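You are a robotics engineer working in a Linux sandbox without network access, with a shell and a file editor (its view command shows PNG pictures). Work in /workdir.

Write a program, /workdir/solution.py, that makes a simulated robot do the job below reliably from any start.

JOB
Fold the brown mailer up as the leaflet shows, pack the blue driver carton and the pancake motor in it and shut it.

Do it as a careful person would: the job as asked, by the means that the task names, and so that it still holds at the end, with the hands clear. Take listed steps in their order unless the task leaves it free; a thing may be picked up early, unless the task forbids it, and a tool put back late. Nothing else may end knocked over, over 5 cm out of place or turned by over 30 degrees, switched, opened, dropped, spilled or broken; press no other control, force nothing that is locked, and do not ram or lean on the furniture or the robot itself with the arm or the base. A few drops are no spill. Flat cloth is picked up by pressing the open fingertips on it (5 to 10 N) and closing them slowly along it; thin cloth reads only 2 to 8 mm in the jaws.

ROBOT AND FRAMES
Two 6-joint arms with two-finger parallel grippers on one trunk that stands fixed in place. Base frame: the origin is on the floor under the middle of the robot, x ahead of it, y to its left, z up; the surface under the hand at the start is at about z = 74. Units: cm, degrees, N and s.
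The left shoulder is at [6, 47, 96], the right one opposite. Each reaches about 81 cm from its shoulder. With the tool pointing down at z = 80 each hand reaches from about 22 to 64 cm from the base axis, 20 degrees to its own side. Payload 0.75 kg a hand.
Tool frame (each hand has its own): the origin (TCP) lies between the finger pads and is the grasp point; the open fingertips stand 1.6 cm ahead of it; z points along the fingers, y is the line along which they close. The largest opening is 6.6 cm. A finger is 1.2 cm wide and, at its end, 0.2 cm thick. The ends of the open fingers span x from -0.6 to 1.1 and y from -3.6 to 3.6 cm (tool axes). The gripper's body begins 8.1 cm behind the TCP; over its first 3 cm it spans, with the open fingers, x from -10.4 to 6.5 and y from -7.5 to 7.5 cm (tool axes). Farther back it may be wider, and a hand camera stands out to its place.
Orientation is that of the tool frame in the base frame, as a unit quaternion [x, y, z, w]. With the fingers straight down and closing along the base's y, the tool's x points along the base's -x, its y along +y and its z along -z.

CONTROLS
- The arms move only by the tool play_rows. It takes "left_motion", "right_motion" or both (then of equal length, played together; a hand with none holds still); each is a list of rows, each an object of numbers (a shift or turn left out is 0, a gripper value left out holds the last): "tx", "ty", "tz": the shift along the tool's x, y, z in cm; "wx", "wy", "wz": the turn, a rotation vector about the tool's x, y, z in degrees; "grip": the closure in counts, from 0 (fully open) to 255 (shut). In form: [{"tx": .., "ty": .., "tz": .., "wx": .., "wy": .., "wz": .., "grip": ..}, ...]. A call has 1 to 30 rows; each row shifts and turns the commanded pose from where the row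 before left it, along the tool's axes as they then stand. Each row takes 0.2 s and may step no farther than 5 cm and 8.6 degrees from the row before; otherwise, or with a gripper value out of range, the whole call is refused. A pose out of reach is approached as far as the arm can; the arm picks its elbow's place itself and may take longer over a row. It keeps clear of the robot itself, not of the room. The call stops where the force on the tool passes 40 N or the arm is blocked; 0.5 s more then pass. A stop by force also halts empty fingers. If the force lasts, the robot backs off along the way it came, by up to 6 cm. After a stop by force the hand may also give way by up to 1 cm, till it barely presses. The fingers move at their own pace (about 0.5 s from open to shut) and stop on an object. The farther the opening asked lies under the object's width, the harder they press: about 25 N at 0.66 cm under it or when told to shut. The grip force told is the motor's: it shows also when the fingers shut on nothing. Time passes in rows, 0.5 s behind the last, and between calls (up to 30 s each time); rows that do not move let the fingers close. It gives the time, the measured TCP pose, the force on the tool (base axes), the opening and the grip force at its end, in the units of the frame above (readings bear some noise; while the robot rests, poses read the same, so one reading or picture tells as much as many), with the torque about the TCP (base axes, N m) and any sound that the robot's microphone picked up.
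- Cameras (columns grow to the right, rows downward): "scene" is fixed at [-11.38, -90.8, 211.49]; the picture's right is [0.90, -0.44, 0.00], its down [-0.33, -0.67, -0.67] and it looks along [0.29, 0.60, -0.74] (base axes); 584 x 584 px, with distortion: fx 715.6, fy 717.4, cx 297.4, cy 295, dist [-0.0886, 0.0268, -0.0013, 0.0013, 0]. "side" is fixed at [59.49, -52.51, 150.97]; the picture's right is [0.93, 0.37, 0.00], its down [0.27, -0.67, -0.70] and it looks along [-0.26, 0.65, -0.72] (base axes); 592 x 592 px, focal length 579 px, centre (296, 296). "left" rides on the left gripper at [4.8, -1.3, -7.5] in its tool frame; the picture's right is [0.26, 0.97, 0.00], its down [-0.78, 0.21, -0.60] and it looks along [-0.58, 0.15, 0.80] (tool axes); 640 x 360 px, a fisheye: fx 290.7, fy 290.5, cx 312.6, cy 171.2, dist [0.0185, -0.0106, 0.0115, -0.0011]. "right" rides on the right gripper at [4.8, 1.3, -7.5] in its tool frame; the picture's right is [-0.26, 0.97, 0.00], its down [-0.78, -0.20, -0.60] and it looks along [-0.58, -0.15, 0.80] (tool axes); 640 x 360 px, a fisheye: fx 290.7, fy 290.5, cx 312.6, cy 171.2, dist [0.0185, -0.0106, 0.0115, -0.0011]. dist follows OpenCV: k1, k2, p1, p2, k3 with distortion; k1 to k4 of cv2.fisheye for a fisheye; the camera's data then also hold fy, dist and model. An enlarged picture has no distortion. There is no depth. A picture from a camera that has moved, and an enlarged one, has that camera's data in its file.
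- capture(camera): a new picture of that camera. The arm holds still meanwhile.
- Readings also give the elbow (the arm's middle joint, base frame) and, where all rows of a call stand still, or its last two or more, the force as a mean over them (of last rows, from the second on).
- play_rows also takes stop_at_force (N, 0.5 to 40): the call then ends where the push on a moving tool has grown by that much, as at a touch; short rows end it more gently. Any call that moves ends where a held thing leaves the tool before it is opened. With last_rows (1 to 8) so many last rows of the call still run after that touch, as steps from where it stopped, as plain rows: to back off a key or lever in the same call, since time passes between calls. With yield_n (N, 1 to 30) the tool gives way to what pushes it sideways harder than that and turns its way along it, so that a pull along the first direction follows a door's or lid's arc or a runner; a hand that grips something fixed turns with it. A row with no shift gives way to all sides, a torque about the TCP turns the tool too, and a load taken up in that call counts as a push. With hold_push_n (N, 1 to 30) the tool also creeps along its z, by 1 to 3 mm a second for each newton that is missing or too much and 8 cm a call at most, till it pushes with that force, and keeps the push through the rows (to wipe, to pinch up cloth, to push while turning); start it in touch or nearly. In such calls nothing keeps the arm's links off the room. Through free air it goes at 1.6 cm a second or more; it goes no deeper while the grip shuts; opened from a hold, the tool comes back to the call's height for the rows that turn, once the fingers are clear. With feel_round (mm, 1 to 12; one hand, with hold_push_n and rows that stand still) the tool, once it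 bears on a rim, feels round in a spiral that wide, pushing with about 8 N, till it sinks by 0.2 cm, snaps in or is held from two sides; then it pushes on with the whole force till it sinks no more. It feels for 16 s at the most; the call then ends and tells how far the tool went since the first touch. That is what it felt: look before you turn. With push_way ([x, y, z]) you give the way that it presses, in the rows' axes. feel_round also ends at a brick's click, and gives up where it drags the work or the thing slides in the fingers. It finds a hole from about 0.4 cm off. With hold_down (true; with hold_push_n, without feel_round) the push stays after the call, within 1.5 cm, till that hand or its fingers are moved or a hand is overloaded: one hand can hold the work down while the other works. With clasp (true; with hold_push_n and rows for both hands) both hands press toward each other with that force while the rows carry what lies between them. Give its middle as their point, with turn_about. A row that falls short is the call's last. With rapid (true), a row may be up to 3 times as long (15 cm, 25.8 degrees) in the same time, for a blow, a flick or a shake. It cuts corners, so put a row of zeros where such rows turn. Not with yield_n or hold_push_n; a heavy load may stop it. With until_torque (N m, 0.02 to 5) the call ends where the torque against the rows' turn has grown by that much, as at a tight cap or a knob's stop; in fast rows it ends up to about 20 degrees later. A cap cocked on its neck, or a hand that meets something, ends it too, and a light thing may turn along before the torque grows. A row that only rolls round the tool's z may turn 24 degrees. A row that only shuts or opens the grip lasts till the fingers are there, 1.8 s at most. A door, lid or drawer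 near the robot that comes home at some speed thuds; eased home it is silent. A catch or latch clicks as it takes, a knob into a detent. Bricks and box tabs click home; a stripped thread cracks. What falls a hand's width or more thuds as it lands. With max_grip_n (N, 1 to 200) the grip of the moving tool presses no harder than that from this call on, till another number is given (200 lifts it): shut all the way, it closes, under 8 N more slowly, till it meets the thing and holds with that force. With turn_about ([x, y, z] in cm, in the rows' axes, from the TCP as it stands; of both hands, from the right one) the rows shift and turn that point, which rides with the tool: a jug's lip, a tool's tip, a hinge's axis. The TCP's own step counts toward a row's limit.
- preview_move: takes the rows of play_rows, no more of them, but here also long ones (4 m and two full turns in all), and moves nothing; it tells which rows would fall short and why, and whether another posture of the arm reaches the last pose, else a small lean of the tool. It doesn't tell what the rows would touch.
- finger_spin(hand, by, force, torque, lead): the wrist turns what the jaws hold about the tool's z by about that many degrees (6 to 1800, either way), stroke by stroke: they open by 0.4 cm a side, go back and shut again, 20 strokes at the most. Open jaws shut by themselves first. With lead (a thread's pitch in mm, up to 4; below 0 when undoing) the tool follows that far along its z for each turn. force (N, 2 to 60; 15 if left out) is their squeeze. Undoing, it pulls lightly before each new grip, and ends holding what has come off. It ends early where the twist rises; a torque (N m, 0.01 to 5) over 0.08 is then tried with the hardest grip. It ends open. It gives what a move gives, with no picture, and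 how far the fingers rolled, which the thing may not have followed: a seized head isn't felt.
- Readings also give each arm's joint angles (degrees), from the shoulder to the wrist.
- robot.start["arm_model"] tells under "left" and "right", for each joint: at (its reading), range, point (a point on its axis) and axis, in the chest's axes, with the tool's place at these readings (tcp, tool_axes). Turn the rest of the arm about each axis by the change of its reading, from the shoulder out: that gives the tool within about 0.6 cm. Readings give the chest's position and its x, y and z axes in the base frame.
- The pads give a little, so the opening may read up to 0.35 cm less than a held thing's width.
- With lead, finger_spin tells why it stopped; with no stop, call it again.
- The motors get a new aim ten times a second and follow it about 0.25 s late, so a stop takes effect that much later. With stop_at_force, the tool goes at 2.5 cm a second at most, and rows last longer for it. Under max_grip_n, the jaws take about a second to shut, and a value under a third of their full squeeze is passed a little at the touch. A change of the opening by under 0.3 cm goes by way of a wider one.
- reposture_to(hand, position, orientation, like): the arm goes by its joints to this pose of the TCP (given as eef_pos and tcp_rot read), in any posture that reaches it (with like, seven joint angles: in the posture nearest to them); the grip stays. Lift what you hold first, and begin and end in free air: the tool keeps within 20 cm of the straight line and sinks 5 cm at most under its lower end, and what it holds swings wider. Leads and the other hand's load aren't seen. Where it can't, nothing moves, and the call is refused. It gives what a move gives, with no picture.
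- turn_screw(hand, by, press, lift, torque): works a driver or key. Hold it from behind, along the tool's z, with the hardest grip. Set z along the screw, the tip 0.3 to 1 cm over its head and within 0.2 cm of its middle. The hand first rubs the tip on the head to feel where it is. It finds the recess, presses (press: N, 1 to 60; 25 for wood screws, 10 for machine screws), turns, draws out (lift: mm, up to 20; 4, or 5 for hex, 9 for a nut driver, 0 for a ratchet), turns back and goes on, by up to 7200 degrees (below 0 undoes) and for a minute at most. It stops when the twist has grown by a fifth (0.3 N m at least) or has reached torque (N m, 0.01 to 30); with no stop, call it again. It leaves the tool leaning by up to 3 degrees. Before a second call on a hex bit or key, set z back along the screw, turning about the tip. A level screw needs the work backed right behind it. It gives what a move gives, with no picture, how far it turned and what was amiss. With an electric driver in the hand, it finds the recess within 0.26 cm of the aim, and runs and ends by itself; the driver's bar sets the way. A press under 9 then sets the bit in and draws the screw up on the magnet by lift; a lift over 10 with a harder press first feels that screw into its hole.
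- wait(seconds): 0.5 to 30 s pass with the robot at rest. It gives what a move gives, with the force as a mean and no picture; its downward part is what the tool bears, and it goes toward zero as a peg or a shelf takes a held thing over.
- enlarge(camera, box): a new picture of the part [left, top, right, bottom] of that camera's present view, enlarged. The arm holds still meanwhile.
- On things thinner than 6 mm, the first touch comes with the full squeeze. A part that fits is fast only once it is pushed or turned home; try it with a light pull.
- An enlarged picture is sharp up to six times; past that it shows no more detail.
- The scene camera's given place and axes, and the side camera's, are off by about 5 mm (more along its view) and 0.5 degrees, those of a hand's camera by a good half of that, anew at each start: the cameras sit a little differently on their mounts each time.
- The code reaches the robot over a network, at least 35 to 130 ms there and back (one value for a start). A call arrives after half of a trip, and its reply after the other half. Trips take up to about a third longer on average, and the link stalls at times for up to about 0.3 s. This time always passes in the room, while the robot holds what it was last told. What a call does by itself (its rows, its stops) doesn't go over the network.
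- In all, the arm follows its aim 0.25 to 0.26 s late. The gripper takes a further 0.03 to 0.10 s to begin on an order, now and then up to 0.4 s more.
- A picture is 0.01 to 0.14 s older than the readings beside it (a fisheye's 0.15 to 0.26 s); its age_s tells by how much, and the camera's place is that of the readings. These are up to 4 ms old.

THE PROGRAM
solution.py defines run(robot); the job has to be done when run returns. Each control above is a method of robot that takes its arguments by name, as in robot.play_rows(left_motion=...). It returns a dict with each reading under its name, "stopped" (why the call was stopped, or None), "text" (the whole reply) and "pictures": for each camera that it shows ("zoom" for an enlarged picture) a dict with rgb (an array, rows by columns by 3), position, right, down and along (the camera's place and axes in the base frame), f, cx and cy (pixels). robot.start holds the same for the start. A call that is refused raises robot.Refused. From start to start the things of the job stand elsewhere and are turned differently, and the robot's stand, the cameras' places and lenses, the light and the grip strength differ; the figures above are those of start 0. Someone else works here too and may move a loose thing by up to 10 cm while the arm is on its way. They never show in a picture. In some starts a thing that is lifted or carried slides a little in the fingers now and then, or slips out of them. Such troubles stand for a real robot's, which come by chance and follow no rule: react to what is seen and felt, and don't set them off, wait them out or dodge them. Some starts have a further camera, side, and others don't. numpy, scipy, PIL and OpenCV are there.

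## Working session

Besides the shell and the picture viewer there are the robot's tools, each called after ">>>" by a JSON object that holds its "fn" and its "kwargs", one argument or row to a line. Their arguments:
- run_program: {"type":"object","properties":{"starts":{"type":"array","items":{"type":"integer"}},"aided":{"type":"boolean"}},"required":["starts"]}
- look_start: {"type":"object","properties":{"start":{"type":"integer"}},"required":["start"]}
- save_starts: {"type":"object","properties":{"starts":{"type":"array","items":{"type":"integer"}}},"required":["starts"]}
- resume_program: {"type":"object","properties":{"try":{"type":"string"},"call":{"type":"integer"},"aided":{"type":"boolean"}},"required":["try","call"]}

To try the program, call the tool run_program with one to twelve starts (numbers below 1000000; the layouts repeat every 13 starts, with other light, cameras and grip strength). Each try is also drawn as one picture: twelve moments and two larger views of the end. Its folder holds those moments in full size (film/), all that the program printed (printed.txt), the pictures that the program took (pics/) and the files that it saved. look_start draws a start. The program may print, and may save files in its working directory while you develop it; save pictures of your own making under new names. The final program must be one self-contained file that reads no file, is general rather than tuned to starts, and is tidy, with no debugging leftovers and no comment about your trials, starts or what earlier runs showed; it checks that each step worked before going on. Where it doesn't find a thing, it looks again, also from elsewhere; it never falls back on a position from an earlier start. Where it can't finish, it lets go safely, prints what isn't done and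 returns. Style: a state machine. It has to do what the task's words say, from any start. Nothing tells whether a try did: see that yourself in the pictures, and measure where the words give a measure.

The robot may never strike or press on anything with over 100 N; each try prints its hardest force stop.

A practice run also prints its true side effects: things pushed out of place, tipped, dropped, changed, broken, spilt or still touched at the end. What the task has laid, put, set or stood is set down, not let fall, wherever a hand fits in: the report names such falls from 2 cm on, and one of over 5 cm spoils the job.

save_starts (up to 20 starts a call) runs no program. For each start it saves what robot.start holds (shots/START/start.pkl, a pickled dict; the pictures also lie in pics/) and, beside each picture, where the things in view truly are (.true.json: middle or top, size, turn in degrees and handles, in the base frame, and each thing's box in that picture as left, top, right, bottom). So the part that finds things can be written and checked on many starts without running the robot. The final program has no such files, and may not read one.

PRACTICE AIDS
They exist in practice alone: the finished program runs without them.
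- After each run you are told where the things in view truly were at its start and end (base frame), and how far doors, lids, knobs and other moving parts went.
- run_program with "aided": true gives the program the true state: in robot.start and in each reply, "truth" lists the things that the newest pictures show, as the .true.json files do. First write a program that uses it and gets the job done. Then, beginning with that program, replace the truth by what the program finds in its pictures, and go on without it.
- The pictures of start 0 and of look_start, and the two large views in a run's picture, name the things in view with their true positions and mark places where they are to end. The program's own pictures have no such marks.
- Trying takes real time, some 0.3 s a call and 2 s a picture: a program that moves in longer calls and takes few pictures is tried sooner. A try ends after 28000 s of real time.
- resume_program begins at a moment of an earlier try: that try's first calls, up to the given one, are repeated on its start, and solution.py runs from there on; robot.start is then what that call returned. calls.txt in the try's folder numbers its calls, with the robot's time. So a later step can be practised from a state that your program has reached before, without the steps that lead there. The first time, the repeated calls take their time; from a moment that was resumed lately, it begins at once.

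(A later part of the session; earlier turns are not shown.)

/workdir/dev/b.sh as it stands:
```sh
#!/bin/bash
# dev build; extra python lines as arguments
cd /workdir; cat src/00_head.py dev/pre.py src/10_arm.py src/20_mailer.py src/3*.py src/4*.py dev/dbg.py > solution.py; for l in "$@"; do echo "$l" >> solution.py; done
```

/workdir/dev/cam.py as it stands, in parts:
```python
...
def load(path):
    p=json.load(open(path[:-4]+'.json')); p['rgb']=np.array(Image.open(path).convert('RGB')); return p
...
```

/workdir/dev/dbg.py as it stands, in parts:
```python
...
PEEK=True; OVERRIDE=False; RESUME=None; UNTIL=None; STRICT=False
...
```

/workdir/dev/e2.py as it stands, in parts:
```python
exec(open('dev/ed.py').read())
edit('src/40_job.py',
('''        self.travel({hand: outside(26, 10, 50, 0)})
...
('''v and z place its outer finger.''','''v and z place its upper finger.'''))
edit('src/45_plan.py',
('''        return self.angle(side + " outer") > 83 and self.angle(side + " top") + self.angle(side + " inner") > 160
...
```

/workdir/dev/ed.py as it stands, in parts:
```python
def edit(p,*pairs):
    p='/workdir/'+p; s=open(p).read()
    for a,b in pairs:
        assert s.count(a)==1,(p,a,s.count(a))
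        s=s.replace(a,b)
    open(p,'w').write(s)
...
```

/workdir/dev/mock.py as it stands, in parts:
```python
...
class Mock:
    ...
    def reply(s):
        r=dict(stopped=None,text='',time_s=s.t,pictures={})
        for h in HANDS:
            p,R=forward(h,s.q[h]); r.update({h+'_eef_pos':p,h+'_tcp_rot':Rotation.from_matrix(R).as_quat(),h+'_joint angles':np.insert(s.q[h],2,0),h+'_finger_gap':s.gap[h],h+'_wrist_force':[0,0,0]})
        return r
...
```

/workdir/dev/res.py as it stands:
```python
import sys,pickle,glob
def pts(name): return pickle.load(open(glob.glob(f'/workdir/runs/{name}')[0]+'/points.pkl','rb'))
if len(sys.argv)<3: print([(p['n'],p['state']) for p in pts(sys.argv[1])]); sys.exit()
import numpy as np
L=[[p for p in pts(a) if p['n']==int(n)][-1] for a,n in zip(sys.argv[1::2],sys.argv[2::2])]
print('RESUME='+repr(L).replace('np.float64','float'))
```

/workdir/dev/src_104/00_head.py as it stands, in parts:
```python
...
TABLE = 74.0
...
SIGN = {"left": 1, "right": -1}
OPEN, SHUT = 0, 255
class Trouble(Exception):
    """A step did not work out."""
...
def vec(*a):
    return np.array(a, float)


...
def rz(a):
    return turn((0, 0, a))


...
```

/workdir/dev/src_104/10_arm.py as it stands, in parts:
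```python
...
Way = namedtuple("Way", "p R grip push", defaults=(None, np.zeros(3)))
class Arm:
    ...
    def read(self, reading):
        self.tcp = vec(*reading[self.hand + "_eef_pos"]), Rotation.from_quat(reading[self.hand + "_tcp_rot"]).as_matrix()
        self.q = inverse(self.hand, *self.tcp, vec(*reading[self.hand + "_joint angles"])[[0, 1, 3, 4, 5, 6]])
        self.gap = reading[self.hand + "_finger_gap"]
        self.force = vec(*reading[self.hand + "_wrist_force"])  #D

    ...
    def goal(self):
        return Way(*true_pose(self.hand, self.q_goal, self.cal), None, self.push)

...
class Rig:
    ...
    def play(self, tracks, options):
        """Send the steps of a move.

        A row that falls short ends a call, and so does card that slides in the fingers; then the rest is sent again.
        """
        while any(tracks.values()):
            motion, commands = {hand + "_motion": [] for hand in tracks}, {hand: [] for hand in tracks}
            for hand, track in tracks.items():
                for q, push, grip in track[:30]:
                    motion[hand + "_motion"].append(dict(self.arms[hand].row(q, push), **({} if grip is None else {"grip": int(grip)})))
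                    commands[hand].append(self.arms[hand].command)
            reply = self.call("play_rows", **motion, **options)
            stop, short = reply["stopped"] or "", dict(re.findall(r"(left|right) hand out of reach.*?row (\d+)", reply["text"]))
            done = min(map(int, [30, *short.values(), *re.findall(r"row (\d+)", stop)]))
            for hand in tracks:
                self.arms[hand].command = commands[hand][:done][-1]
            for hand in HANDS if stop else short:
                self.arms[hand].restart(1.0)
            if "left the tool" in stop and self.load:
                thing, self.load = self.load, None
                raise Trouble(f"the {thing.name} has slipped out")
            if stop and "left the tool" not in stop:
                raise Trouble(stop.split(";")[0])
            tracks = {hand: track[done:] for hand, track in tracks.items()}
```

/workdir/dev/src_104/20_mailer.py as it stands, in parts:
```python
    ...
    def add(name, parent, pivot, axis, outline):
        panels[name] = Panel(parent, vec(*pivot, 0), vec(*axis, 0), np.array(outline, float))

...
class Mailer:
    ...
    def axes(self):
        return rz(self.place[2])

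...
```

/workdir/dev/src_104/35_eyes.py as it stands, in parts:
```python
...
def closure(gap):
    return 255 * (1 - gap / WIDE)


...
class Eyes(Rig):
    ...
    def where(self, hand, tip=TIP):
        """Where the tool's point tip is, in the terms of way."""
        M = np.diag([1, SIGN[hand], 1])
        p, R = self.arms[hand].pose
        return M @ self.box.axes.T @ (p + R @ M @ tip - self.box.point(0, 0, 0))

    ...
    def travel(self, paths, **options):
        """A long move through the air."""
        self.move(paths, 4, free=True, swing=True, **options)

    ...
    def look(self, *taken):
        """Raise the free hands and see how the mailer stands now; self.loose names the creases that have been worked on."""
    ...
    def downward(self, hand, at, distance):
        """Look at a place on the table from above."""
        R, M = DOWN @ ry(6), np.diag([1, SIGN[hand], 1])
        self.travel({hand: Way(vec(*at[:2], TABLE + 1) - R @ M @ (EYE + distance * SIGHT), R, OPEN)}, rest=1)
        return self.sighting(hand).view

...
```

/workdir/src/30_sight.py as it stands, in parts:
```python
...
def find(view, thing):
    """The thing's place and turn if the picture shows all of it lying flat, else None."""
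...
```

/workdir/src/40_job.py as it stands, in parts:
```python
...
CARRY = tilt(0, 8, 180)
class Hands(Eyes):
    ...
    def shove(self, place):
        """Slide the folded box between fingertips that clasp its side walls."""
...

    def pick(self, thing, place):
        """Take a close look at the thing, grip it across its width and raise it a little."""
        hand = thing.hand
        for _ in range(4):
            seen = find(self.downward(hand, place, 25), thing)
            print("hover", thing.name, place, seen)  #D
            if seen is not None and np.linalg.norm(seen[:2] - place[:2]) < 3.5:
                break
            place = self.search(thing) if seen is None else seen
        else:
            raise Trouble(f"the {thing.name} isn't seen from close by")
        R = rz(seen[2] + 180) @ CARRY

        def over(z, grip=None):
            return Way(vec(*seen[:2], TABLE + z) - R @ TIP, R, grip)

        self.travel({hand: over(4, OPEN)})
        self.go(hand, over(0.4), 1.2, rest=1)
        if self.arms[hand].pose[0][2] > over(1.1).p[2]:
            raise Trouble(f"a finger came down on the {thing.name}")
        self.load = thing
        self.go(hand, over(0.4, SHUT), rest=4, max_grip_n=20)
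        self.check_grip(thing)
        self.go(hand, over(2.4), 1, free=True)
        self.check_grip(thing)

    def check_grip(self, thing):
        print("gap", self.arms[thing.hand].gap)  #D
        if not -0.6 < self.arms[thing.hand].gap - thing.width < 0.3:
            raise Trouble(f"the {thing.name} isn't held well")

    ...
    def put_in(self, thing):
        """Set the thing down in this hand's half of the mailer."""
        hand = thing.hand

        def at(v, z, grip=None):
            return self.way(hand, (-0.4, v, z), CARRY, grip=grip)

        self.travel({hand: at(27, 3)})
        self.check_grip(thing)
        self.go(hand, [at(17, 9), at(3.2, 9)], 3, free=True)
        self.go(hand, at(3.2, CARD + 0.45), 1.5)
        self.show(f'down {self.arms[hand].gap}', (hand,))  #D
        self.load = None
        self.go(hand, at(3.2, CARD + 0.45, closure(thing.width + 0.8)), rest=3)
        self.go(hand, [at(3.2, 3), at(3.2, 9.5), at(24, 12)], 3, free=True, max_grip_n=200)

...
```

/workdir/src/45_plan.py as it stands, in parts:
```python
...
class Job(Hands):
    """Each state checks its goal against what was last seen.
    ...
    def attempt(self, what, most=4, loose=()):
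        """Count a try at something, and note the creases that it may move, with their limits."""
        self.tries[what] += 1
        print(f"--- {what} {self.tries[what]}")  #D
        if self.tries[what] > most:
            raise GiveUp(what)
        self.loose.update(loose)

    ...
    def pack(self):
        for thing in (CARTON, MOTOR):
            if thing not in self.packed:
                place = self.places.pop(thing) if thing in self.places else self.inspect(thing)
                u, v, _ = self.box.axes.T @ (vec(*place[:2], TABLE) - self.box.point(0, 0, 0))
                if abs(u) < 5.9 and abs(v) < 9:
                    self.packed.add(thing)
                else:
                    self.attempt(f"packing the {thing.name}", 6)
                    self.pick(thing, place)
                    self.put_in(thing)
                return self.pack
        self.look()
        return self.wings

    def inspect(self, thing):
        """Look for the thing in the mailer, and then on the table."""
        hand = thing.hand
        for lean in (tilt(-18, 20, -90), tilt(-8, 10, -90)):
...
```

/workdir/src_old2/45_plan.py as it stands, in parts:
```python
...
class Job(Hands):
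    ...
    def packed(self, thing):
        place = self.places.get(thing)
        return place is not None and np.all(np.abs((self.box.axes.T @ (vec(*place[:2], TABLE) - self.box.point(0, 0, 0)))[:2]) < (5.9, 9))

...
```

```bash
cd /workdir && for f in runs/{101,103,105,114}_*/out.txt; do n=$(grep -c "out of reach" $f); [ $n -gt 0 ] && { echo "$f $n"; grep -B1 "out of reach" $f | head -4 | cut -c1-230; }; done; cat dev/dbg.py; cat dev/pre.py; cat src/20_mailer.py | sed -n 1,72p; python3 dev/res.py 114_start77 | cut -c1-1500
```

```text
runs/101_start26/out.txt 23
hover pancake motor [41.06  8.5   0.  ] None
   NOTE 338 right hand out of reach, approached as far as the arm can: row 25 (row 25: the arm can't take that pose from this posture; short by 1.1 cm and 2.0 degrees)
   NOTE 339 right hand out of reach, approached as far as the arm can: row 1 (row 1: the arm can't take that pose from this posture; short by 2.3 cm and 8.0 degrees)
   NOTE 340 right hand out of reach, approached as far as the arm can: row 1 (row 1: the arm can't take that pose from this posture; short by 4.8 cm and 8.0 degrees)
runs/114_start77/out.txt 952
--- centring the box 1
   NOTE 388 right hand out of reach, approached as far as the arm can: row 1 (row 1: the arm would meet the robot's body; short by 2.0 cm and 1.0 degrees)
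   NOTE 389 right hand out of reach, approached as far as the arm can: row 1 (row 1: the arm would meet the robot's body; short by 4.2 cm and 0.0 degrees)
   NOTE 390 right hand out of reach, approached as far as the arm can: row 1 (row 1: the arm would meet the robot's body; short by 5.0 cm and 0.0 degrees)

LONG={'front wall':'front','back wall':'back','lid':'lid','tuck flap':'tuck'}
for s_ in HANDS:
    for a_,b_ in (('front ear','front ear'),('back ear','back ear'),('outer wall','outer'),('wall top','top'),('inner wall','inner'),('lid wing','wing')): LONG[s_+' '+a_]=s_+' '+b_
SHORT={n:(n[0].upper()+''.join(w[0] for w in n.split()[1:]) if n not in('lid','tuck','floor') else n) for n in HINGES}
PEEK=True; OVERRIDE=False; RESUME=None; UNTIL=None; STRICT=False
def pack_view(v): return ({**v.shot,'rgb':cv2.imencode('.png',v.shot['rgb'])[1]},v.eye,v.axes)
class Dev(Job):
    def __init__(s,robot):
        s.T={}; s.n=0; s.A={}; s.moving=set(); robot.job=s; s.gauge=None; s.t0=time.time(); s.points=[]; s.looks=0; s.seen={}
        Job.__init__(s,robot); s.note(robot.start)
        global RESUME
        if isinstance(RESUME,list): RESUME=min(RESUME,key=lambda R:sum(np.abs(s.arms[h].q-R['arms'][h]['q_goal']).sum() for h in HANDS))
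    def note(s,r):
        s.fresh={t['name'].replace('brown mailer ',''):t for t in r.get('truth',[])}; s.T.update(s.fresh); s.t=r.get('time_s',getattr(s,'t',0))
        if r.get('pictures'): s.seen.update({LONG[n]:t['now'] for n,t in s.fresh.items() if 'now' in t}); s.A.update(s.seen)
    def call(s,name,**k):
        if name not in('capture','enlarge'): s.seen={}
        r=Job.call(s,name,**k); s.n+=1; s.note(r)
        if r['stopped']: print('STOP',s.n,r['stopped'][:150])
        for l in r['text'].split('\n'):
            if 'sound' in l or 'click' in l or 'thud' in l or 'short' in l or 'heard' in l: print('   NOTE',s.n,l[:200])
        return r
    def move(s,*a,**k):
        s.swinging=k.get('swing',False); return Job.move(s,*a,**k)
    def show(s,tag,hs=HANDS):
        print(f'[{s.n} {s.t:.0f}s] {tag}',*[f'| {h[0]} e={s.arms[h].pose[0]-s.arms[h].goal[0]} F={s.arms[h].force.round().astype(int)}' for h in hs])
    def true_place(s):
        m=s.T['brown mailer']; p=vec(*m['centre'][:2],m['yaw']+90)
        if s.gauge is None: s.gauge=s.box.place.copy(),p
        e,t=s.gauge; return vec(*(e[:2]+(rz(e[2]-t[2])@vec(*(p-t)[:2],0))[:2]),p[2]+e[2]-t[2])
    def truth(s):
        if 'brown mailer' not in s.T: return ''
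        return f"{s.true_place()} t{s.T['brown mailer']['tilt']} "+' '.join(f'{SHORT[n]}={a:.0f}' for n,a in s.seen.items() if abs(a)>1.5)
    def peek(s,tag):
        if PEEK and not MOCK: s.overview(s.box.point(2,0,7),17)
        s.show(tag+' '+s.truth())
    def learn_arms(s,aside):
        Job.learn_arms(s,aside)
        if 'brown mailer' in s.T: s.true_place()
    def sighting(s,hand):
        s.last=Job.sighting(s,hand); return s.last
    def dump_last(s,thing,place):
        print('inspect',thing.name,place); s.looks+=1; pickle.dump(dict(views=[pack_view(s.last.view)],thing=thing.name,box=(s.box.place,s.box.angles)),open(f'thing{s.looks:02d}.pkl','wb'))
    def make_out(s,views):
        box,loose=s.box,s.loose; t0=time.time(); b=Job.make_out(s,views); s.looks+=1; aided='brown mailer' in s.T
        pickle.dump(dict(views=[pack_view(v) for v in views],prior=(box.place,box.angles),loose=loose,est=(b.place,b.angles),true=(s.true_place(),dict(s.seen)) if aided else None,what=s.what),open(f'look{s.looks:02d}.pkl','wb'))
        ag=agreement(views,b)[1:].sum(0); err={n:b.angles[n]-a for n,a in s.seen.items()}
        print(f'[{s.n} {s.t:.0f}s {time.time()-s.t0:.0f}r] LOOK{s.looks} {b.place} d{b.place-box.place} err{b.place-s.true_place() if aided else ""} fit {ag[0]:.0f}/{ag[1]:.0f}/{ag[2]:.0f}',
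              ' '.join(f'{SHORT[n]}={b.angles[n]:.0f}'+(f'({err[n]:+.0f})' if abs(err.get(n,0))>1.5 else '') for n in HINGES if n in loose or abs(err.get(n,0))>2.5))
        if aided and OVERRIDE and (np.abs((b.place-s.true_place())/(.5,.5,2)).max()>1 or any(abs(e)>(4 if n=='back' else 10) for n,e in err.items())):
            print('OVERRIDE',s.truth()); b=Mailer(*s.true_place(),{**b.angles,**s.seen})
        return b
    def fits(s,views,box):
        ok=Job.fits(views,box)
        if not ok and OVERRIDE and s.gauge: print('would not fit',agreement(views,box).sum(0)); return True
        return ok
    what=''
    def attempt(s,what,most=4,loose=()):
        s.what=what
        if STRICT and what.startswith('getting over'): raise GiveUp('strict')
        if UNTIL and what.startswith(UNTIL): raise GiveUp('until')
        Job.attempt(s,what,most,loose)
    def checkpoint(s,state):
        if MOCK: return
        s.points.append(dict(n=s.n+(RESUME['n'] if RESUME else 0),state=state.__name__,box=(s.box.place.tolist(),{k:float(v) for k,v in s.box.angles.items()}),holder=s.holder,tries=dict(s.tries),clicked=list(s.clicked),packed=[t.name for t in s.packed],places={t.name:p.tolist() for t,p in s.places.items()},
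            fix=[a.tolist() for a in s.scene_fix],gauge=s.gauge and [a.tolist() for a in s.gauge],
            arms={h:{k:(getattr(a,k).tolist() if k!='command' else [c.tolist() for c in a.command]) for k in('cal','lag','cov','way','run','command','q_goal','push')} for h,a in s.arms.items()}))
        pickle.dump(s.points,open('points.pkl','wb'))
    def calibrate(s):
        if not RESUME: return Job.calibrate(s)
        R=RESUME; s.box=Mailer(*R['box'][0],R['box'][1]); s.holder=R['holder']; s.tries=Counter(R['tries']); s.clicked=set(R['clicked']); s.packed={t for t in(MOTOR,CARTON) if t.name in R.get('packed',[])}; s.places={t:np.array(R['places'][t.name]) for t in(MOTOR,CARTON) if t.name in R['places']}
        s.scene_fix=tuple(map(np.array,R['fix'])); s.gauge=R['gauge'] and tuple(map(np.array,R['gauge']))
        for h,a in s.arms.items():
            for k,v in R['arms'][h].items(): setattr(a,k,np.array(v) if k!='command' else tuple(map(np.array,v)))
        s.scene=View(s.call('capture',camera='scene')['pictures']['scene'])
        if s.tries['placing the blank']: s.loose={'front':(0,100),'back':(0,100)}; s.look()
        return getattr(s,R['state'])
def run(robot):
    job=Dev(robot)
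    try: job.work(); print('DONE',job.t,round(time.time()-job.t0),job.truth())
    except GiveUp as reason:
        print('GAVE UP',reason,job.t,round(time.time()-job.t0))
        if not STRICT and not UNTIL and not MOCK: job.give_up(reason)

import pickle, time, builtins
np.set_printoptions(precision=2,suppress=True,linewidth=220)
_out=open('out.txt','w')
def print(*a):
    _out.write(' '.join(map(str,a))+'\n'); _out.flush()
MOCK=False


# ---------------------------------------------------------------- the mailer
# Its own axes: u runs from the front wall to the lid, v to the left, z up from the table.

CARD = 0.3
Panel = namedtuple("Panel", "parent pivot axis outline")


def cut_blank():
    panels = {}

    def add(name, parent, pivot, axis, outline):
        panels[name] = Panel(parent, vec(*pivot, 0), vec(*axis, 0), np.array(outline, float))

    def both_halves(half):
        return half + [(u, -v) for u, v in half[::-1] if v]

    add("floor", None, (5.9, 0), (0, 1), both_halves([(-5.9, 9.83), (5.9, 9.83)]))
    add("front", "floor", (-5.9, 0), (0, 1), both_halves([(-5.9, 9.48), (-12.19, 9.48), (-12.19, 1.05), (-11.45, 0.74), (-11.14, 0)]))
    add("back", "floor", (5.9, 0), (0, -1), both_halves([(5.9, 9.48), (12.23, 9.48)]))
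    add("lid", "back", (12.23, 0), (0, -1), both_halves([(12.23, 8.72), (23.65, 8.72)]))
    add("tuck", "lid", (23.65, 0), (0, -1), both_halves([(23.65, 8.27), (27.4, 8.27), (28.4, 8.0), (29.1, 7.3), (29.38, 6.3)]))
    ear = [(6.23, 9.48), (12.03, 9.48), (11.82, 12.55), (10.4, 15.08), (6.65, 15.08), (6.23, 14.62)]
    inner = [(5.68, 16.82), (5.35, 23.0), (4.28, 23.0), (4.1, 23.33), (2.2, 23.33), (2.03, 23.0)]
    wing = [(12.48, 8.72), (23.07, 8.72), (21.15, 14.15), (17.35, 14.15), (15.4, 12.9), (13.8, 11.5), (12.8, 10.05)]
    for side, m in SIGN.items():
        for name, parent, v, outline in (
                ("front ear", "front", 9.48, [(-u, v) for u, v in ear]),
                ("back ear", "back", 9.48, ear),
                ("outer", "floor", 9.83, [(-6.05, 9.83), (6.05, 9.83), (6.05, 16.14), (-6.05, 16.14)]),
                ("top", side + " outer", 16.14, [(-5.68, 16.14), (5.68, 16.14), (5.68, 16.82), (-5.68, 16.82)]),
                ("inner", side + " top", 16.82, inner + [(-u, v) for u, v in inner[::-1]]),
                ("wing", "lid", 8.72, wing)):
            add(side + " " + name, parent, (0, m * v), (m, 0), [(u, m * w) for u, w in outline])
    return panels


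PANELS = cut_blank()
HINGES = list(PANELS)


class Mailer:
    """The mailer's place on the table and the angles of its creases (0 is flat). The floor's angle is how far it has rocked back."""

    def __init__(self, x, y, yaw, angles=None):
        self.place = vec(x, y, yaw)
        self.angles = {**dict.fromkeys(HINGES, 0.0), **(angles or {})}

    def copy(self, **angles):
        return Mailer(*self.place, {**self.angles, **angles})

    @property
    def axes(self):
        return rz(self.place[2])

    def point(self, u, v, z):
        return vec(*self.place[:2], TABLE) + self.axes @ vec(u, v, z)

    def frames(self):
        """For each panel the turn and shift that take it from the flat blank to where it is."""
        frames = {}
        for name, panel in PANELS.items():
            R, t = frames[panel.parent] if panel.parent else (self.axes, self.point(0, 0, CARD / 2))
            Q = turn(panel.axis * self.angles[name])
            frames[name] = R @ Q, t + R @ (panel.pivot - Q @ panel.pivot)
        return frames

    def spot(self, name, u, v, z=0, **angles):
        """Where, in the mailer's axes, the point u, v, z of a flat panel has got to, or would with other angles."""
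        R, t = Mailer(0, 0, 0, {**self.angles, **{key.replace("_", " "): a for key, a in angles.items()}}).frames()[name]
        return R @ vec(u, v, z) + t - TABLE * UP
[(0, 'calibrate'), (26, 'clear_table'), (36, 'clear_table'), (44, 'place_blank'), (56, 'place_blank'), (56, 'front_wall'), (72, 'front_wall'), (85, 'front_wall'), (103, 'front_wall'), (103, 'back_wall'), (121, 'back_wall'), (134, 'back_wall'), (134, 'square_up'), (146, 'square_up'), (157, 'square_up'), (157, 'ears'), (164, 'ears'), (172, 'ears'), (180, 'ears'), (188, 'ears'), (196, 'ears'), (204, 'ears'), (204, 'side_walls'), (216, 'side_walls'), (229, 'side_walls'), (248, 'side_walls'), (255, 'side_walls'), (267, 'side_walls'), (286, 'side_walls'), (286, 'pack'), (297, 'pack'), (301, 'pack'), (314, 'pack'), (333, 'pack'), (357, 'pack'), (377, 'pack'), (381, 'pack'), (385, 'wings'), (541, 'wings'), (672, 'wings'), (801, 'wings'), (925, 'wings'), (1048, 'wings'), (1173, 'wings'), (1307, 'wings'), (1390, 'wings'), (1398, 'wings'), (1407, 'wings'), (1418, 'wings'), (1427, 'wings'), (1438, 'wings'), (1447, 'wings'), (1458, 'wings'), (1467, 'wings'), (1478, 'wings')]
```

```bash
cd /workdir && cp -r src dev/src_114 && python3 - <<'EOF'
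exec(open('/workdir/dev/ed.py').read())
edit('src/10_arm.py',('''                raise Trouble(stop.split(";")[0])
''','''                raise Trouble(stop.split(";")[0])
            if "would meet the robot" in reply["text"]:
                raise Trouble("the arm would meet the robot's body")
'''))
edit('src/40_job.py',('''    def pick(self, thing, place):
        """Take a close look at the thing, grip it across its width and raise it a little."""
        hand = thing.hand
        for _ in range(4):
            seen = find(self.downward(hand, place, 25), thing)
''','''    def pick(self, thing, place, cramped=False):
        """Take a close look at the thing, grip it across its width and raise it a little.

        cramped: it lies beside the box, so the hand turns its long end away from the lid before it comes down.
        """
        hand = thing.hand
        for _ in range(4):
            seen = find(self.downward(hand, place, 29 if cramped else 25), thing)
'''),('''        R = rz(seen[2] + 180) @ CARRY

        def over(z, grip=None):
            return Way(vec(*seen[:2], TABLE + z) - R @ TIP, R, grip)

        self.travel({hand: over(4, OPEN)})
''','''        R = rz(seen[2] if cramped else seen[2] + 180) @ CARRY

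        def over(z, grip=None):
            return Way(vec(*seen[:2], TABLE + z) - R @ TIP, R, grip)

        self.travel({hand: [over(z, OPEN) for z in ((20, 12, 4) if cramped else (4,))]})
'''),('''        self.travel({hand: at(27, 3)})
        self.check_grip(thing)
''','''        goal, room = self.arms[hand].goal, max(0, 29 - self.where(hand)[1])  # for the hand to turn in
        self.travel({hand: [Way(goal.p + room * SIGN[hand] * self.box.axes[:, 1], goal.R), at(27, 3)]})
        self.check_grip(thing)
'''))
edit('src/45_plan.py',('''                if abs(u) < 5.9 and abs(v) < 9:
                    self.packed.add(thing)
                else:
                    self.attempt(f"packing the {thing.name}", 6)
                    self.pick(thing, place)
                    self.put_in(thing)
                return self.pack
        self.look()
        return self.wings
''','''                if abs(u) < 5.9 and abs(v) < 9:
                    self.packed.add(thing)
                    continue
                self.attempt(f"packing the {thing.name}", 8)
                if abs(u) < 10 and abs(v) < 16:
                    self.shove(self.box.place - (0, np.sign(v) * min(6, 17.5 - abs(v)), 0))
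                else:
                    self.pick(thing, place, abs(v) < 21 and abs(place[2]) < 30)
                    self.put_in(thing)
                self.look()
                return self.pack
        return self.wings
'''))
edit('dev/dbg.py',('''    what=''
''','''    def go(s,hand,path,speed=3.0,**k):
        if s.load and isinstance(path,list) and speed==3 and len(path)==2 and SLIPS.get(s.load.name):
            v,z=SLIPS[s.load.name].pop(0); t=s.load; s.load=None; w=lambda v,z,g=None:s.way(hand,(-0.4,v,z),CARRY,grip=g)
            Job.go(s,hand,([w(17,9)] if v<17 else [])+[w(v,9 if v<17 else z),w(v,z)],3,rest=1)
            Job.go(s,hand,w(v,z,closure(t.width+1)),3,rest=4); raise Trouble('test drop')
        Job.go(s,hand,path,speed,**k)
    what=''
'''),('PEEK=True;','SLIPS={}; PEEK=True;'))
EOF
dev/b.sh PEEK=False "$(python3 dev/res.py 114_start77 357)"
```

```text
(no output)
```

>>> {"fn": "resume_program", "kwargs": {
  "try": "114_start77",
  "call": 357
}}

```text
start 77: the program ran to its end; ended at 1120 s after 117 calls; force stops 0; side effects: none; picture: runs/117_start77/film.png
truly, at the start (base frame, cm): brown mailer middle [34.0, 8.1, 74.1], turned -111.0 degrees; blue driver carton middle [34.6, 42.7, 74.9], turned -46.0 degrees; brown mailer inside top [34.4, 8.0, 74.3], turned -111.0 degrees; pancake motor middle [32.8, -19.6, 74.9], turned -107.0 degrees; brown mailer right outer wall middle [29.5, -4.0, 74.1], turned to -0.0 degrees (shut 90.0, open 0.0); brown mailer right wall top middle [28.2, -7.3, 74.1], turned to 0.0 degrees (shut 90.0, open 0.0); brown mailer right front ear middle [21.4, -0.1, 74.1], turned to -0.0 degrees (shut 90.0, open 0.0); brown mailer right inner wall middle [27.0, -10.5, 74.1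], turned to 0.0 degrees (shut 90.0, open 0.0); brown mailer right back ear middle [38.1, -6.3, 74.1], turned to 0.0 degrees (shut 90.0, open 0.0); brown mailer front wall middle [25.6, 11.3, 74.1], turned to 0.0 degrees (shut 90.0, open 0.0); brown mailer back wall middle [42.5, 4.9, 74.1], turned to -0.0 degrees (shut 90.0, open 0.0); brown mailer right lid wing middle [47.0, -8.5, 74.1], turned to 0.0 degrees (shut 90.0, open 0.0); brown mailer left inner wall middle [41.0, 26.8, 74.1], turned to 0.0 degrees (shut 90.0, open 0.0); brown mailer lid middle [50.8, 1.8, 74.1], turned to -0.0 degrees (shut 90.0, open 0.0); brown mailer left outer wall middle [38.6, 20.3, 74.1], turned to -0.0 degrees (shut 90.0, open 0.0); brown mailer left front ear middle [30.0, 22.6, 74.1], turned to -0.0 degrees (shut 90.0, open 0.0)
truly, at the end (base frame, cm): brown mailer middle [32.1, 2.9, 74.1], turned -91.0 degrees; blue driver carton middle [31.8, 5.8, 75.2], turned 179.0 degrees; brown mailer inside top [32.5, 2.9, 74.3], turned -91.0 degrees; brown mailer left wall top middle [32.2, 12.4, 80.4], turned to 92.1 degrees (shut 90.0, open 0.0); brown mailer right wall top middle [32.0, -6.7, 80.4], turned to 91.6 degrees (shut 90.0, open 0.0); brown mailer left front ear middle [28.7, 12.4, 77.4], turned to 89.5 degrees (shut 90.0, open 0.0); brown mailer right front ear middle [28.5, -6.6, 77.4], turned to 89.5 degrees (shut 90.0, open 0.0); brown mailer left lid wing middle [32.3, 11.5, 77.9], turned to 90.6 degrees (shut 90.0, open 0.0); brown mailer right lid wing middle [32.1, -5.6, 77.9], turned to 94.8 degrees (shut 90.0, open 0.0); brown mailer left outer wall middle [32.2, 12.7, 77.3], turned to 89.6 degrees (shut 90.0, open 0.0); brown mailer right outer wall middle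 [32.0, -7.0, 77.3], turned to 89.6 degrees (shut 90.0, open 0.0); brown mailer left inner wall middle [32.2, 12.0, 77.3], turned to 87.2 degrees (shut 90.0, open 0.0); brown mailer right inner wall middle [32.0, -6.3, 77.3], turned to 87.7 degrees (shut 90.0, open 0.0); brown mailer lid middle [32.2, 2.9, 80.2], turned to 91.1 degrees (shut 90.0, open 0.0); brown mailer left back ear middle [35.5, 12.3, 77.1], turned to 89.5 degrees (shut 90.0, open 0.0); brown mailer right back ear middle [35.2, -6.7, 77.1], turned to 89.5 degrees (shut 90.0, open 0.0)
truly, parts that move: brown mailer right outer wall turns from 90 (shut) to 0 (open) degrees: -0 at the start, -0.1 to 91.2 on the way, 89.6 at the end; brown mailer right wall top turns from 90 (shut) to 0 (open) degrees: 0 at the start, -0.4 to 94.2 on the way, 91.6 at the end; brown mailer right front ear turns from 90 (shut) to 0 (open) degrees: -0 at the start, -28.4 to 153.8 on the way, 89.5 at the end; brown mailer right inner wall turns from 90 (shut) to 0 (open) degrees: 0 at the start, -0.4 to 124.6 on the way, 87.7 at the end; brown mailer right back ear turns from 90 (shut) to 0 (open) degrees: 0 at the start, -22.3 to 154.5 on the way, 89.5 at the end; brown mailer front wall turns from 90 (shut) to 0 (open) degrees: 0 at the start, 0 to 147.2 on the way, 84.7 at the end; brown mailer back wall turns from 90 (shut) to 0 (open) degrees: -0 at the start, -0 to 146 on the way, 91.2 at the end; brown mailer right lid wing turns from 90 (shut) to 0 (open) degrees: 0 at the start, 0 to 163.1 on the way, 94.8 at the end
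```

```bash
cd /workdir && cat runs/117_start77/out.txt | cut -c1-150 | head -24; dev/b.sh PEEK=False "UNTIL='turning the wings'" "SLIPS={'driver carton':[(13.5,9),(11.3,9),(8.5,9)], 'pancake motor':[(13,9),(11.3,9),(8.5,9)]}" "$(python3 dev/res.py 114_start77 286)"
```

```text
[5 833s 5r] LOOK1 [36.3   0.33  1.2 ] d[0.01 0.01 0.02] err fit 643/710/0 F=85 B=85
inspect pancake motor None
inspect pancake motor None
--- packing the pancake motor 4
hover pancake motor [ 36.56 -18.37   0.  ] [ 36.75 -18.5    0.  ]
gap 4.69
gap 4.69
gap 4.69
[24 868s] down 4.69 | r e=[ 0.05 -0.02 -0.01] F=[1 1 2]
[30 878s 40r] LOOK4 [36.28  0.32  1.18] d[-0.02 -0.01 -0.01] err fit 652/716/0 
inspect pancake motor [36.41 -3.03  0.  ]
--- turning the wings in 1
[38 902s] turned  | l e=[ 0.46  0.42 -0.06] F=[-4  8  1] | r e=[ 0.35 -0.42 -0.08] F=[-2 -8  0]
[43 910s 75r] LOOK6 [37.06  0.28  1.77] d[ 0.78 -0.04  0.59] err fit 646/733/0 B=85 lid=3 Lw=54 Rw=54
--- setting the wings 1
[47 930s] pinched  | l e=[ 3.18  3.92 -0.74] F=[-8 24  2] | r e=[ 3.6  -4.22 -0.71] F=[ -7 -23   0]
[48 935s] opened  | l e=[0.2  0.04 0.09] F=[ 8 -4 -4] | r e=[ 0.19 -0.09  0.04] F=[ 8  5 -4]
amiss ['front'] ['front']
[54 945s 114r] LOOK7 [31.98  1.43  9.89] d[-5.08  1.15  8.12] err fit 646/720/0 B=86 lid=6 Lw=54 Rw=55
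--- centring the box 1
[63 972s 137r] LOOK8 [36.09 -0.03  0.92] d[ 0.09 -0.03  0.92] err fit 672/752/0 
--- setting the wings 2
[67 992s] pinched  | l e=[ 0.01  0.03 -0.04] F=[-4  4  1] | r e=[ 0.16 -0.05 -0.04] F=[-4 -5  1]
[68 997s] opened  | l e=[0.04 0.01 0.07] F=[ 8 -4 -3] | r e=[0.13 0.04 0.03] F=[ 9  4 -4]
```

>>> {"fn": "resume_program", "kwargs": {
  "try": "114_start77",
  "call": 286
}}

```text
start 77: the program ran to its end; ended at 1054 s after 265 calls; force stops 0; side effects: spare driver was dropped, not set down; blue driver carton was let fall 8 cm into its place; picture: runs/118_start77/film.png
truly, at the start (base frame, cm): brown mailer middle [34.0, 8.1, 74.1], turned -111.0 degrees; blue driver carton middle [34.6, 42.7, 74.9], turned -46.0 degrees; brown mailer inside top [34.4, 8.0, 74.3], turned -111.0 degrees; pancake motor middle [32.8, -19.6, 74.9], turned -107.0 degrees; brown mailer right outer wall middle [29.5, -4.0, 74.1], turned to -0.0 degrees (shut 90.0, open 0.0); brown mailer right wall top middle [28.2, -7.3, 74.1], turned to 0.0 degrees (shut 90.0, open 0.0); brown mailer right front ear middle [21.4, -0.1, 74.1], turned to -0.0 degrees (shut 90.0, open 0.0); brown mailer right inner wall middle [27.0, -10.5, 74.1], turned to 0.0 degrees (shut 90.0, open 0.0); brown mailer right back ear middle [38.1, -6.3, 74.1], turned to 0.0 degrees (shut 90.0, open 0.0); brown mailer front wall middle [25.6, 11.3, 74.1], turned to 0.0 degrees (shut 90.0, open 0.0); brown mailer back wall middle [42.5, 4.9, 74.1], turned to -0.0 degrees (shut 90.0, open 0.0); brown mailer right lid wing middle [47.0, -8.5, 74.1], turned to 0.0 degrees (shut 90.0, open 0.0); brown mailer left inner wall middle [41.0, 26.8, 74.1], turned to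 0.0 degrees (shut 90.0, open 0.0); brown mailer lid middle [50.8, 1.8, 74.1], turned to -0.0 degrees (shut 90.0, open 0.0); brown mailer left outer wall middle [38.6, 20.3, 74.1], turned to -0.0 degrees (shut 90.0, open 0.0); brown mailer left front ear middle [30.0, 22.6, 74.1], turned to -0.0 degrees (shut 90.0, open 0.0)
truly, at the end (base frame, cm): brown mailer middle [36.1, -4.1, 74.1], turned -89.0 degrees; blue driver carton middle [35.1, 13.6, 74.9], turned -179.0 degrees; brown mailer inside top [36.5, -4.1, 74.3], turned -89.0 degrees; pancake motor middle [46.6, -34.3, 74.9], turned -108.0 degrees; brown mailer right lid wing middle [42.8, -15.1, 86.2], turned to 1.3 degrees (shut 90.0, open 0.0); brown mailer right wall top middle [36.3, -13.7, 80.4], turned to 92.4 degrees (shut 90.0, open 0.0); brown mailer tuck flap middle [42.8, -4.0, 94.7], turned to 0.5 degrees (shut 90.0, open 0.0); brown mailer right front ear middle [32.7, -13.7, 77.4], turned to 89.5 degrees (shut 90.0, open 0.0); brown mailer right outer wall middle [36.3, -14.0, 77.3], turned to 89.5 degrees (shut 90.0, open 0.0); brown mailer right inner wall middle [36.2, -13.3, 77.3], turned to 86.9 degrees (shut 90.0, open 0.0); brown mailer right back ear middle [39.8, -13.6, 77.4], turned to 89.5 degrees (shut 90.0, open 0.0); brown mailer lid middle [42.6, -4.0, 86.2], turned to 3.8 degrees (shut 90.0, open 0.0); brown mailer left lid wing middle [42.4, 7.0, 86.2], turned to 0.8 degrees (shut 90.0, open 0.0); brown mailer front wall middle [29.9, -4.2, 77.3], turned to 85.3 degrees (shut 90.0, open 0.0); brown mailer left wall top middle [35.9, 5.4, 80.4], turned to 93.0 degrees (shut 90.0, open 0.0); brown mailer back wall middle [42.3, -4.0, 77.3], turned to 85.2 degrees (shut 90.0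, open 0.0)
truly, parts that move: brown mailer right outer wall turns from 90 (shut) to 0 (open) degrees: -0 at the start, -0.1 to 91.2 on the way, 89.5 at the end; brown mailer right wall top turns from 90 (shut) to 0 (open) degrees: 0 at the start, -0.4 to 94.2 on the way, 92.4 at the end; brown mailer right front ear turns from 90 (shut) to 0 (open) degrees: -0 at the start, -28.4 to 153.8 on the way, 89.5 at the end; brown mailer right inner wall turns from 90 (shut) to 0 (open) degrees: 0 at the start, -0.4 to 124.6 on the way, 86.9 at the end; brown mailer right back ear turns from 90 (shut) to 0 (open) degrees: 0 at the start, -22.3 to 154.5 on the way, 89.5 at the end; brown mailer front wall turns from 90 (shut) to 0 (open) degrees: 0 at the start, 0 to 147.2 on the way, 85.3 at the end; brown mailer back wall turns from 90 (shut) to 0 (open) degrees: -0 at the start, -0 to 146 on the way, 85.2 at the end; brown mailer right lid wing turns from 90 (shut) to 0 (open) degrees: 0 at the start, 0 to 3.1 on the way, 1.3 at the end
```

```bash
cd /workdir && cat runs/118_start77/out.txt | cut -c1-130 | head -90
```

```text
[5 699s 5r] LOOK1 [36.29  0.31  1.15] d[-0.01  0.01 -0.04] err fit 668/729/0 F=85 B=85
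--- packing the driver carton 1
hover driver carton [ 34.8   43.15 -46.08] [ 35.    43.   -46.22]
gap 4.46
gap 4.46
gap 4.46
pack: test drop
--- getting over mishaps 1
[19 730s 27r] LOOK2 [36.31  0.31  1.2 ] d[ 0.01 -0.    0.06] err fit 657/723/0 
inspect driver carton None
inspect driver carton None
--- packing the driver carton 2
[38 766s 64r] LOOK5 [36.39 -3.95  1.02] d[ 0.08 -0.11 -0.19] err fit 656/724/0 
inspect driver carton None
inspect driver carton None
--- packing the driver carton 3
hover driver carton [35.5  13.69  0.  ] None
hover driver carton [35.5  13.66  1.68] None
hover driver carton [35.5  13.69  0.  ] None
hover driver carton [35.5  13.69  0.  ] None
pack: the driver carton isn't seen from close by
--- getting over mishaps 2
[74 812s 106r] LOOK8 [36.38 -3.96  1.02] d[-0.01 -0.01 -0.  ] err fit 647/718/0 
inspect driver carton None
inspect driver carton None
--- packing the driver carton 4
hover driver carton [35.56 13.69  0.  ] None
hover driver carton [35.52 13.65  1.68] None
hover driver carton [35.5  13.69  0.  ] None
hover driver carton [35.56 13.69  0.  ] None
pack: the driver carton isn't seen from close by
--- getting over mishaps 3
[110 857s 146r] LOOK11 [36.39 -3.96  1.01] d[ 0.01  0.   -0.  ] err fit 649/719/0 
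inspect driver carton None
inspect driver carton None
--- packing the driver carton 5
hover driver carton [35.51 13.65  1.91] None
hover driver carton [35.56 13.69  0.  ] None
hover driver carton [35.56 13.69  0.  ] None
hover driver carton [35.44 13.69  0.  ] None
pack: the driver carton isn't seen from close by
--- getting over mishaps 4
[146 902s 181r] LOOK14 [36.39 -3.96  1.02] d[-0.01 -0.    0.01] err fit 648/717/0 
inspect driver carton None
inspect driver carton None
--- packing the driver carton 6
hover driver carton [35.51 13.68  2.2 ] None
hover driver carton [35.56 13.69  0.  ] None
hover driver carton [35.56 13.69  0.  ] None
hover driver carton [35.5  13.72  2.39] None
pack: the driver carton isn't seen from close by
--- getting over mishaps 5
[182 947s 220r] LOOK17 [36.39 -3.95  1.05] d[0.01 0.01 0.03] err fit 644/717/0 
inspect driver carton None
inspect driver carton None
--- packing the driver carton 7
hover driver carton [35.49 13.65  1.27] None
hover driver carton [35.5  13.66  1.59] None
hover driver carton [35.51 13.64  1.68] None
hover driver carton [35.51 13.71  2.39] None
pack: the driver carton isn't seen from close by
--- getting over mishaps 6
[218 992s 258r] LOOK20 [36.39 -3.96  1.01] d[-0.01 -0.   -0.04] err fit 645/717/0 
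inspect driver carton None
inspect driver carton None
--- packing the driver carton 8
hover driver carton [35.44 13.69  0.  ] None
hover driver carton [35.52 13.71  2.2 ] None
hover driver carton [35.5  13.69  0.  ] None
hover driver carton [35.56 13.69  0.  ] None
pack: the driver carton isn't seen from close by
--- getting over mishaps 7
[254 1038s 292r] LOOK23 [36.38 -3.98  1.01] d[-0.01 -0.02 -0.  ] err fit 647/717/0 
inspect driver carton None
inspect driver carton None
--- packing the driver carton 9
GAVE UP packing the driver carton 1053.8 302
```

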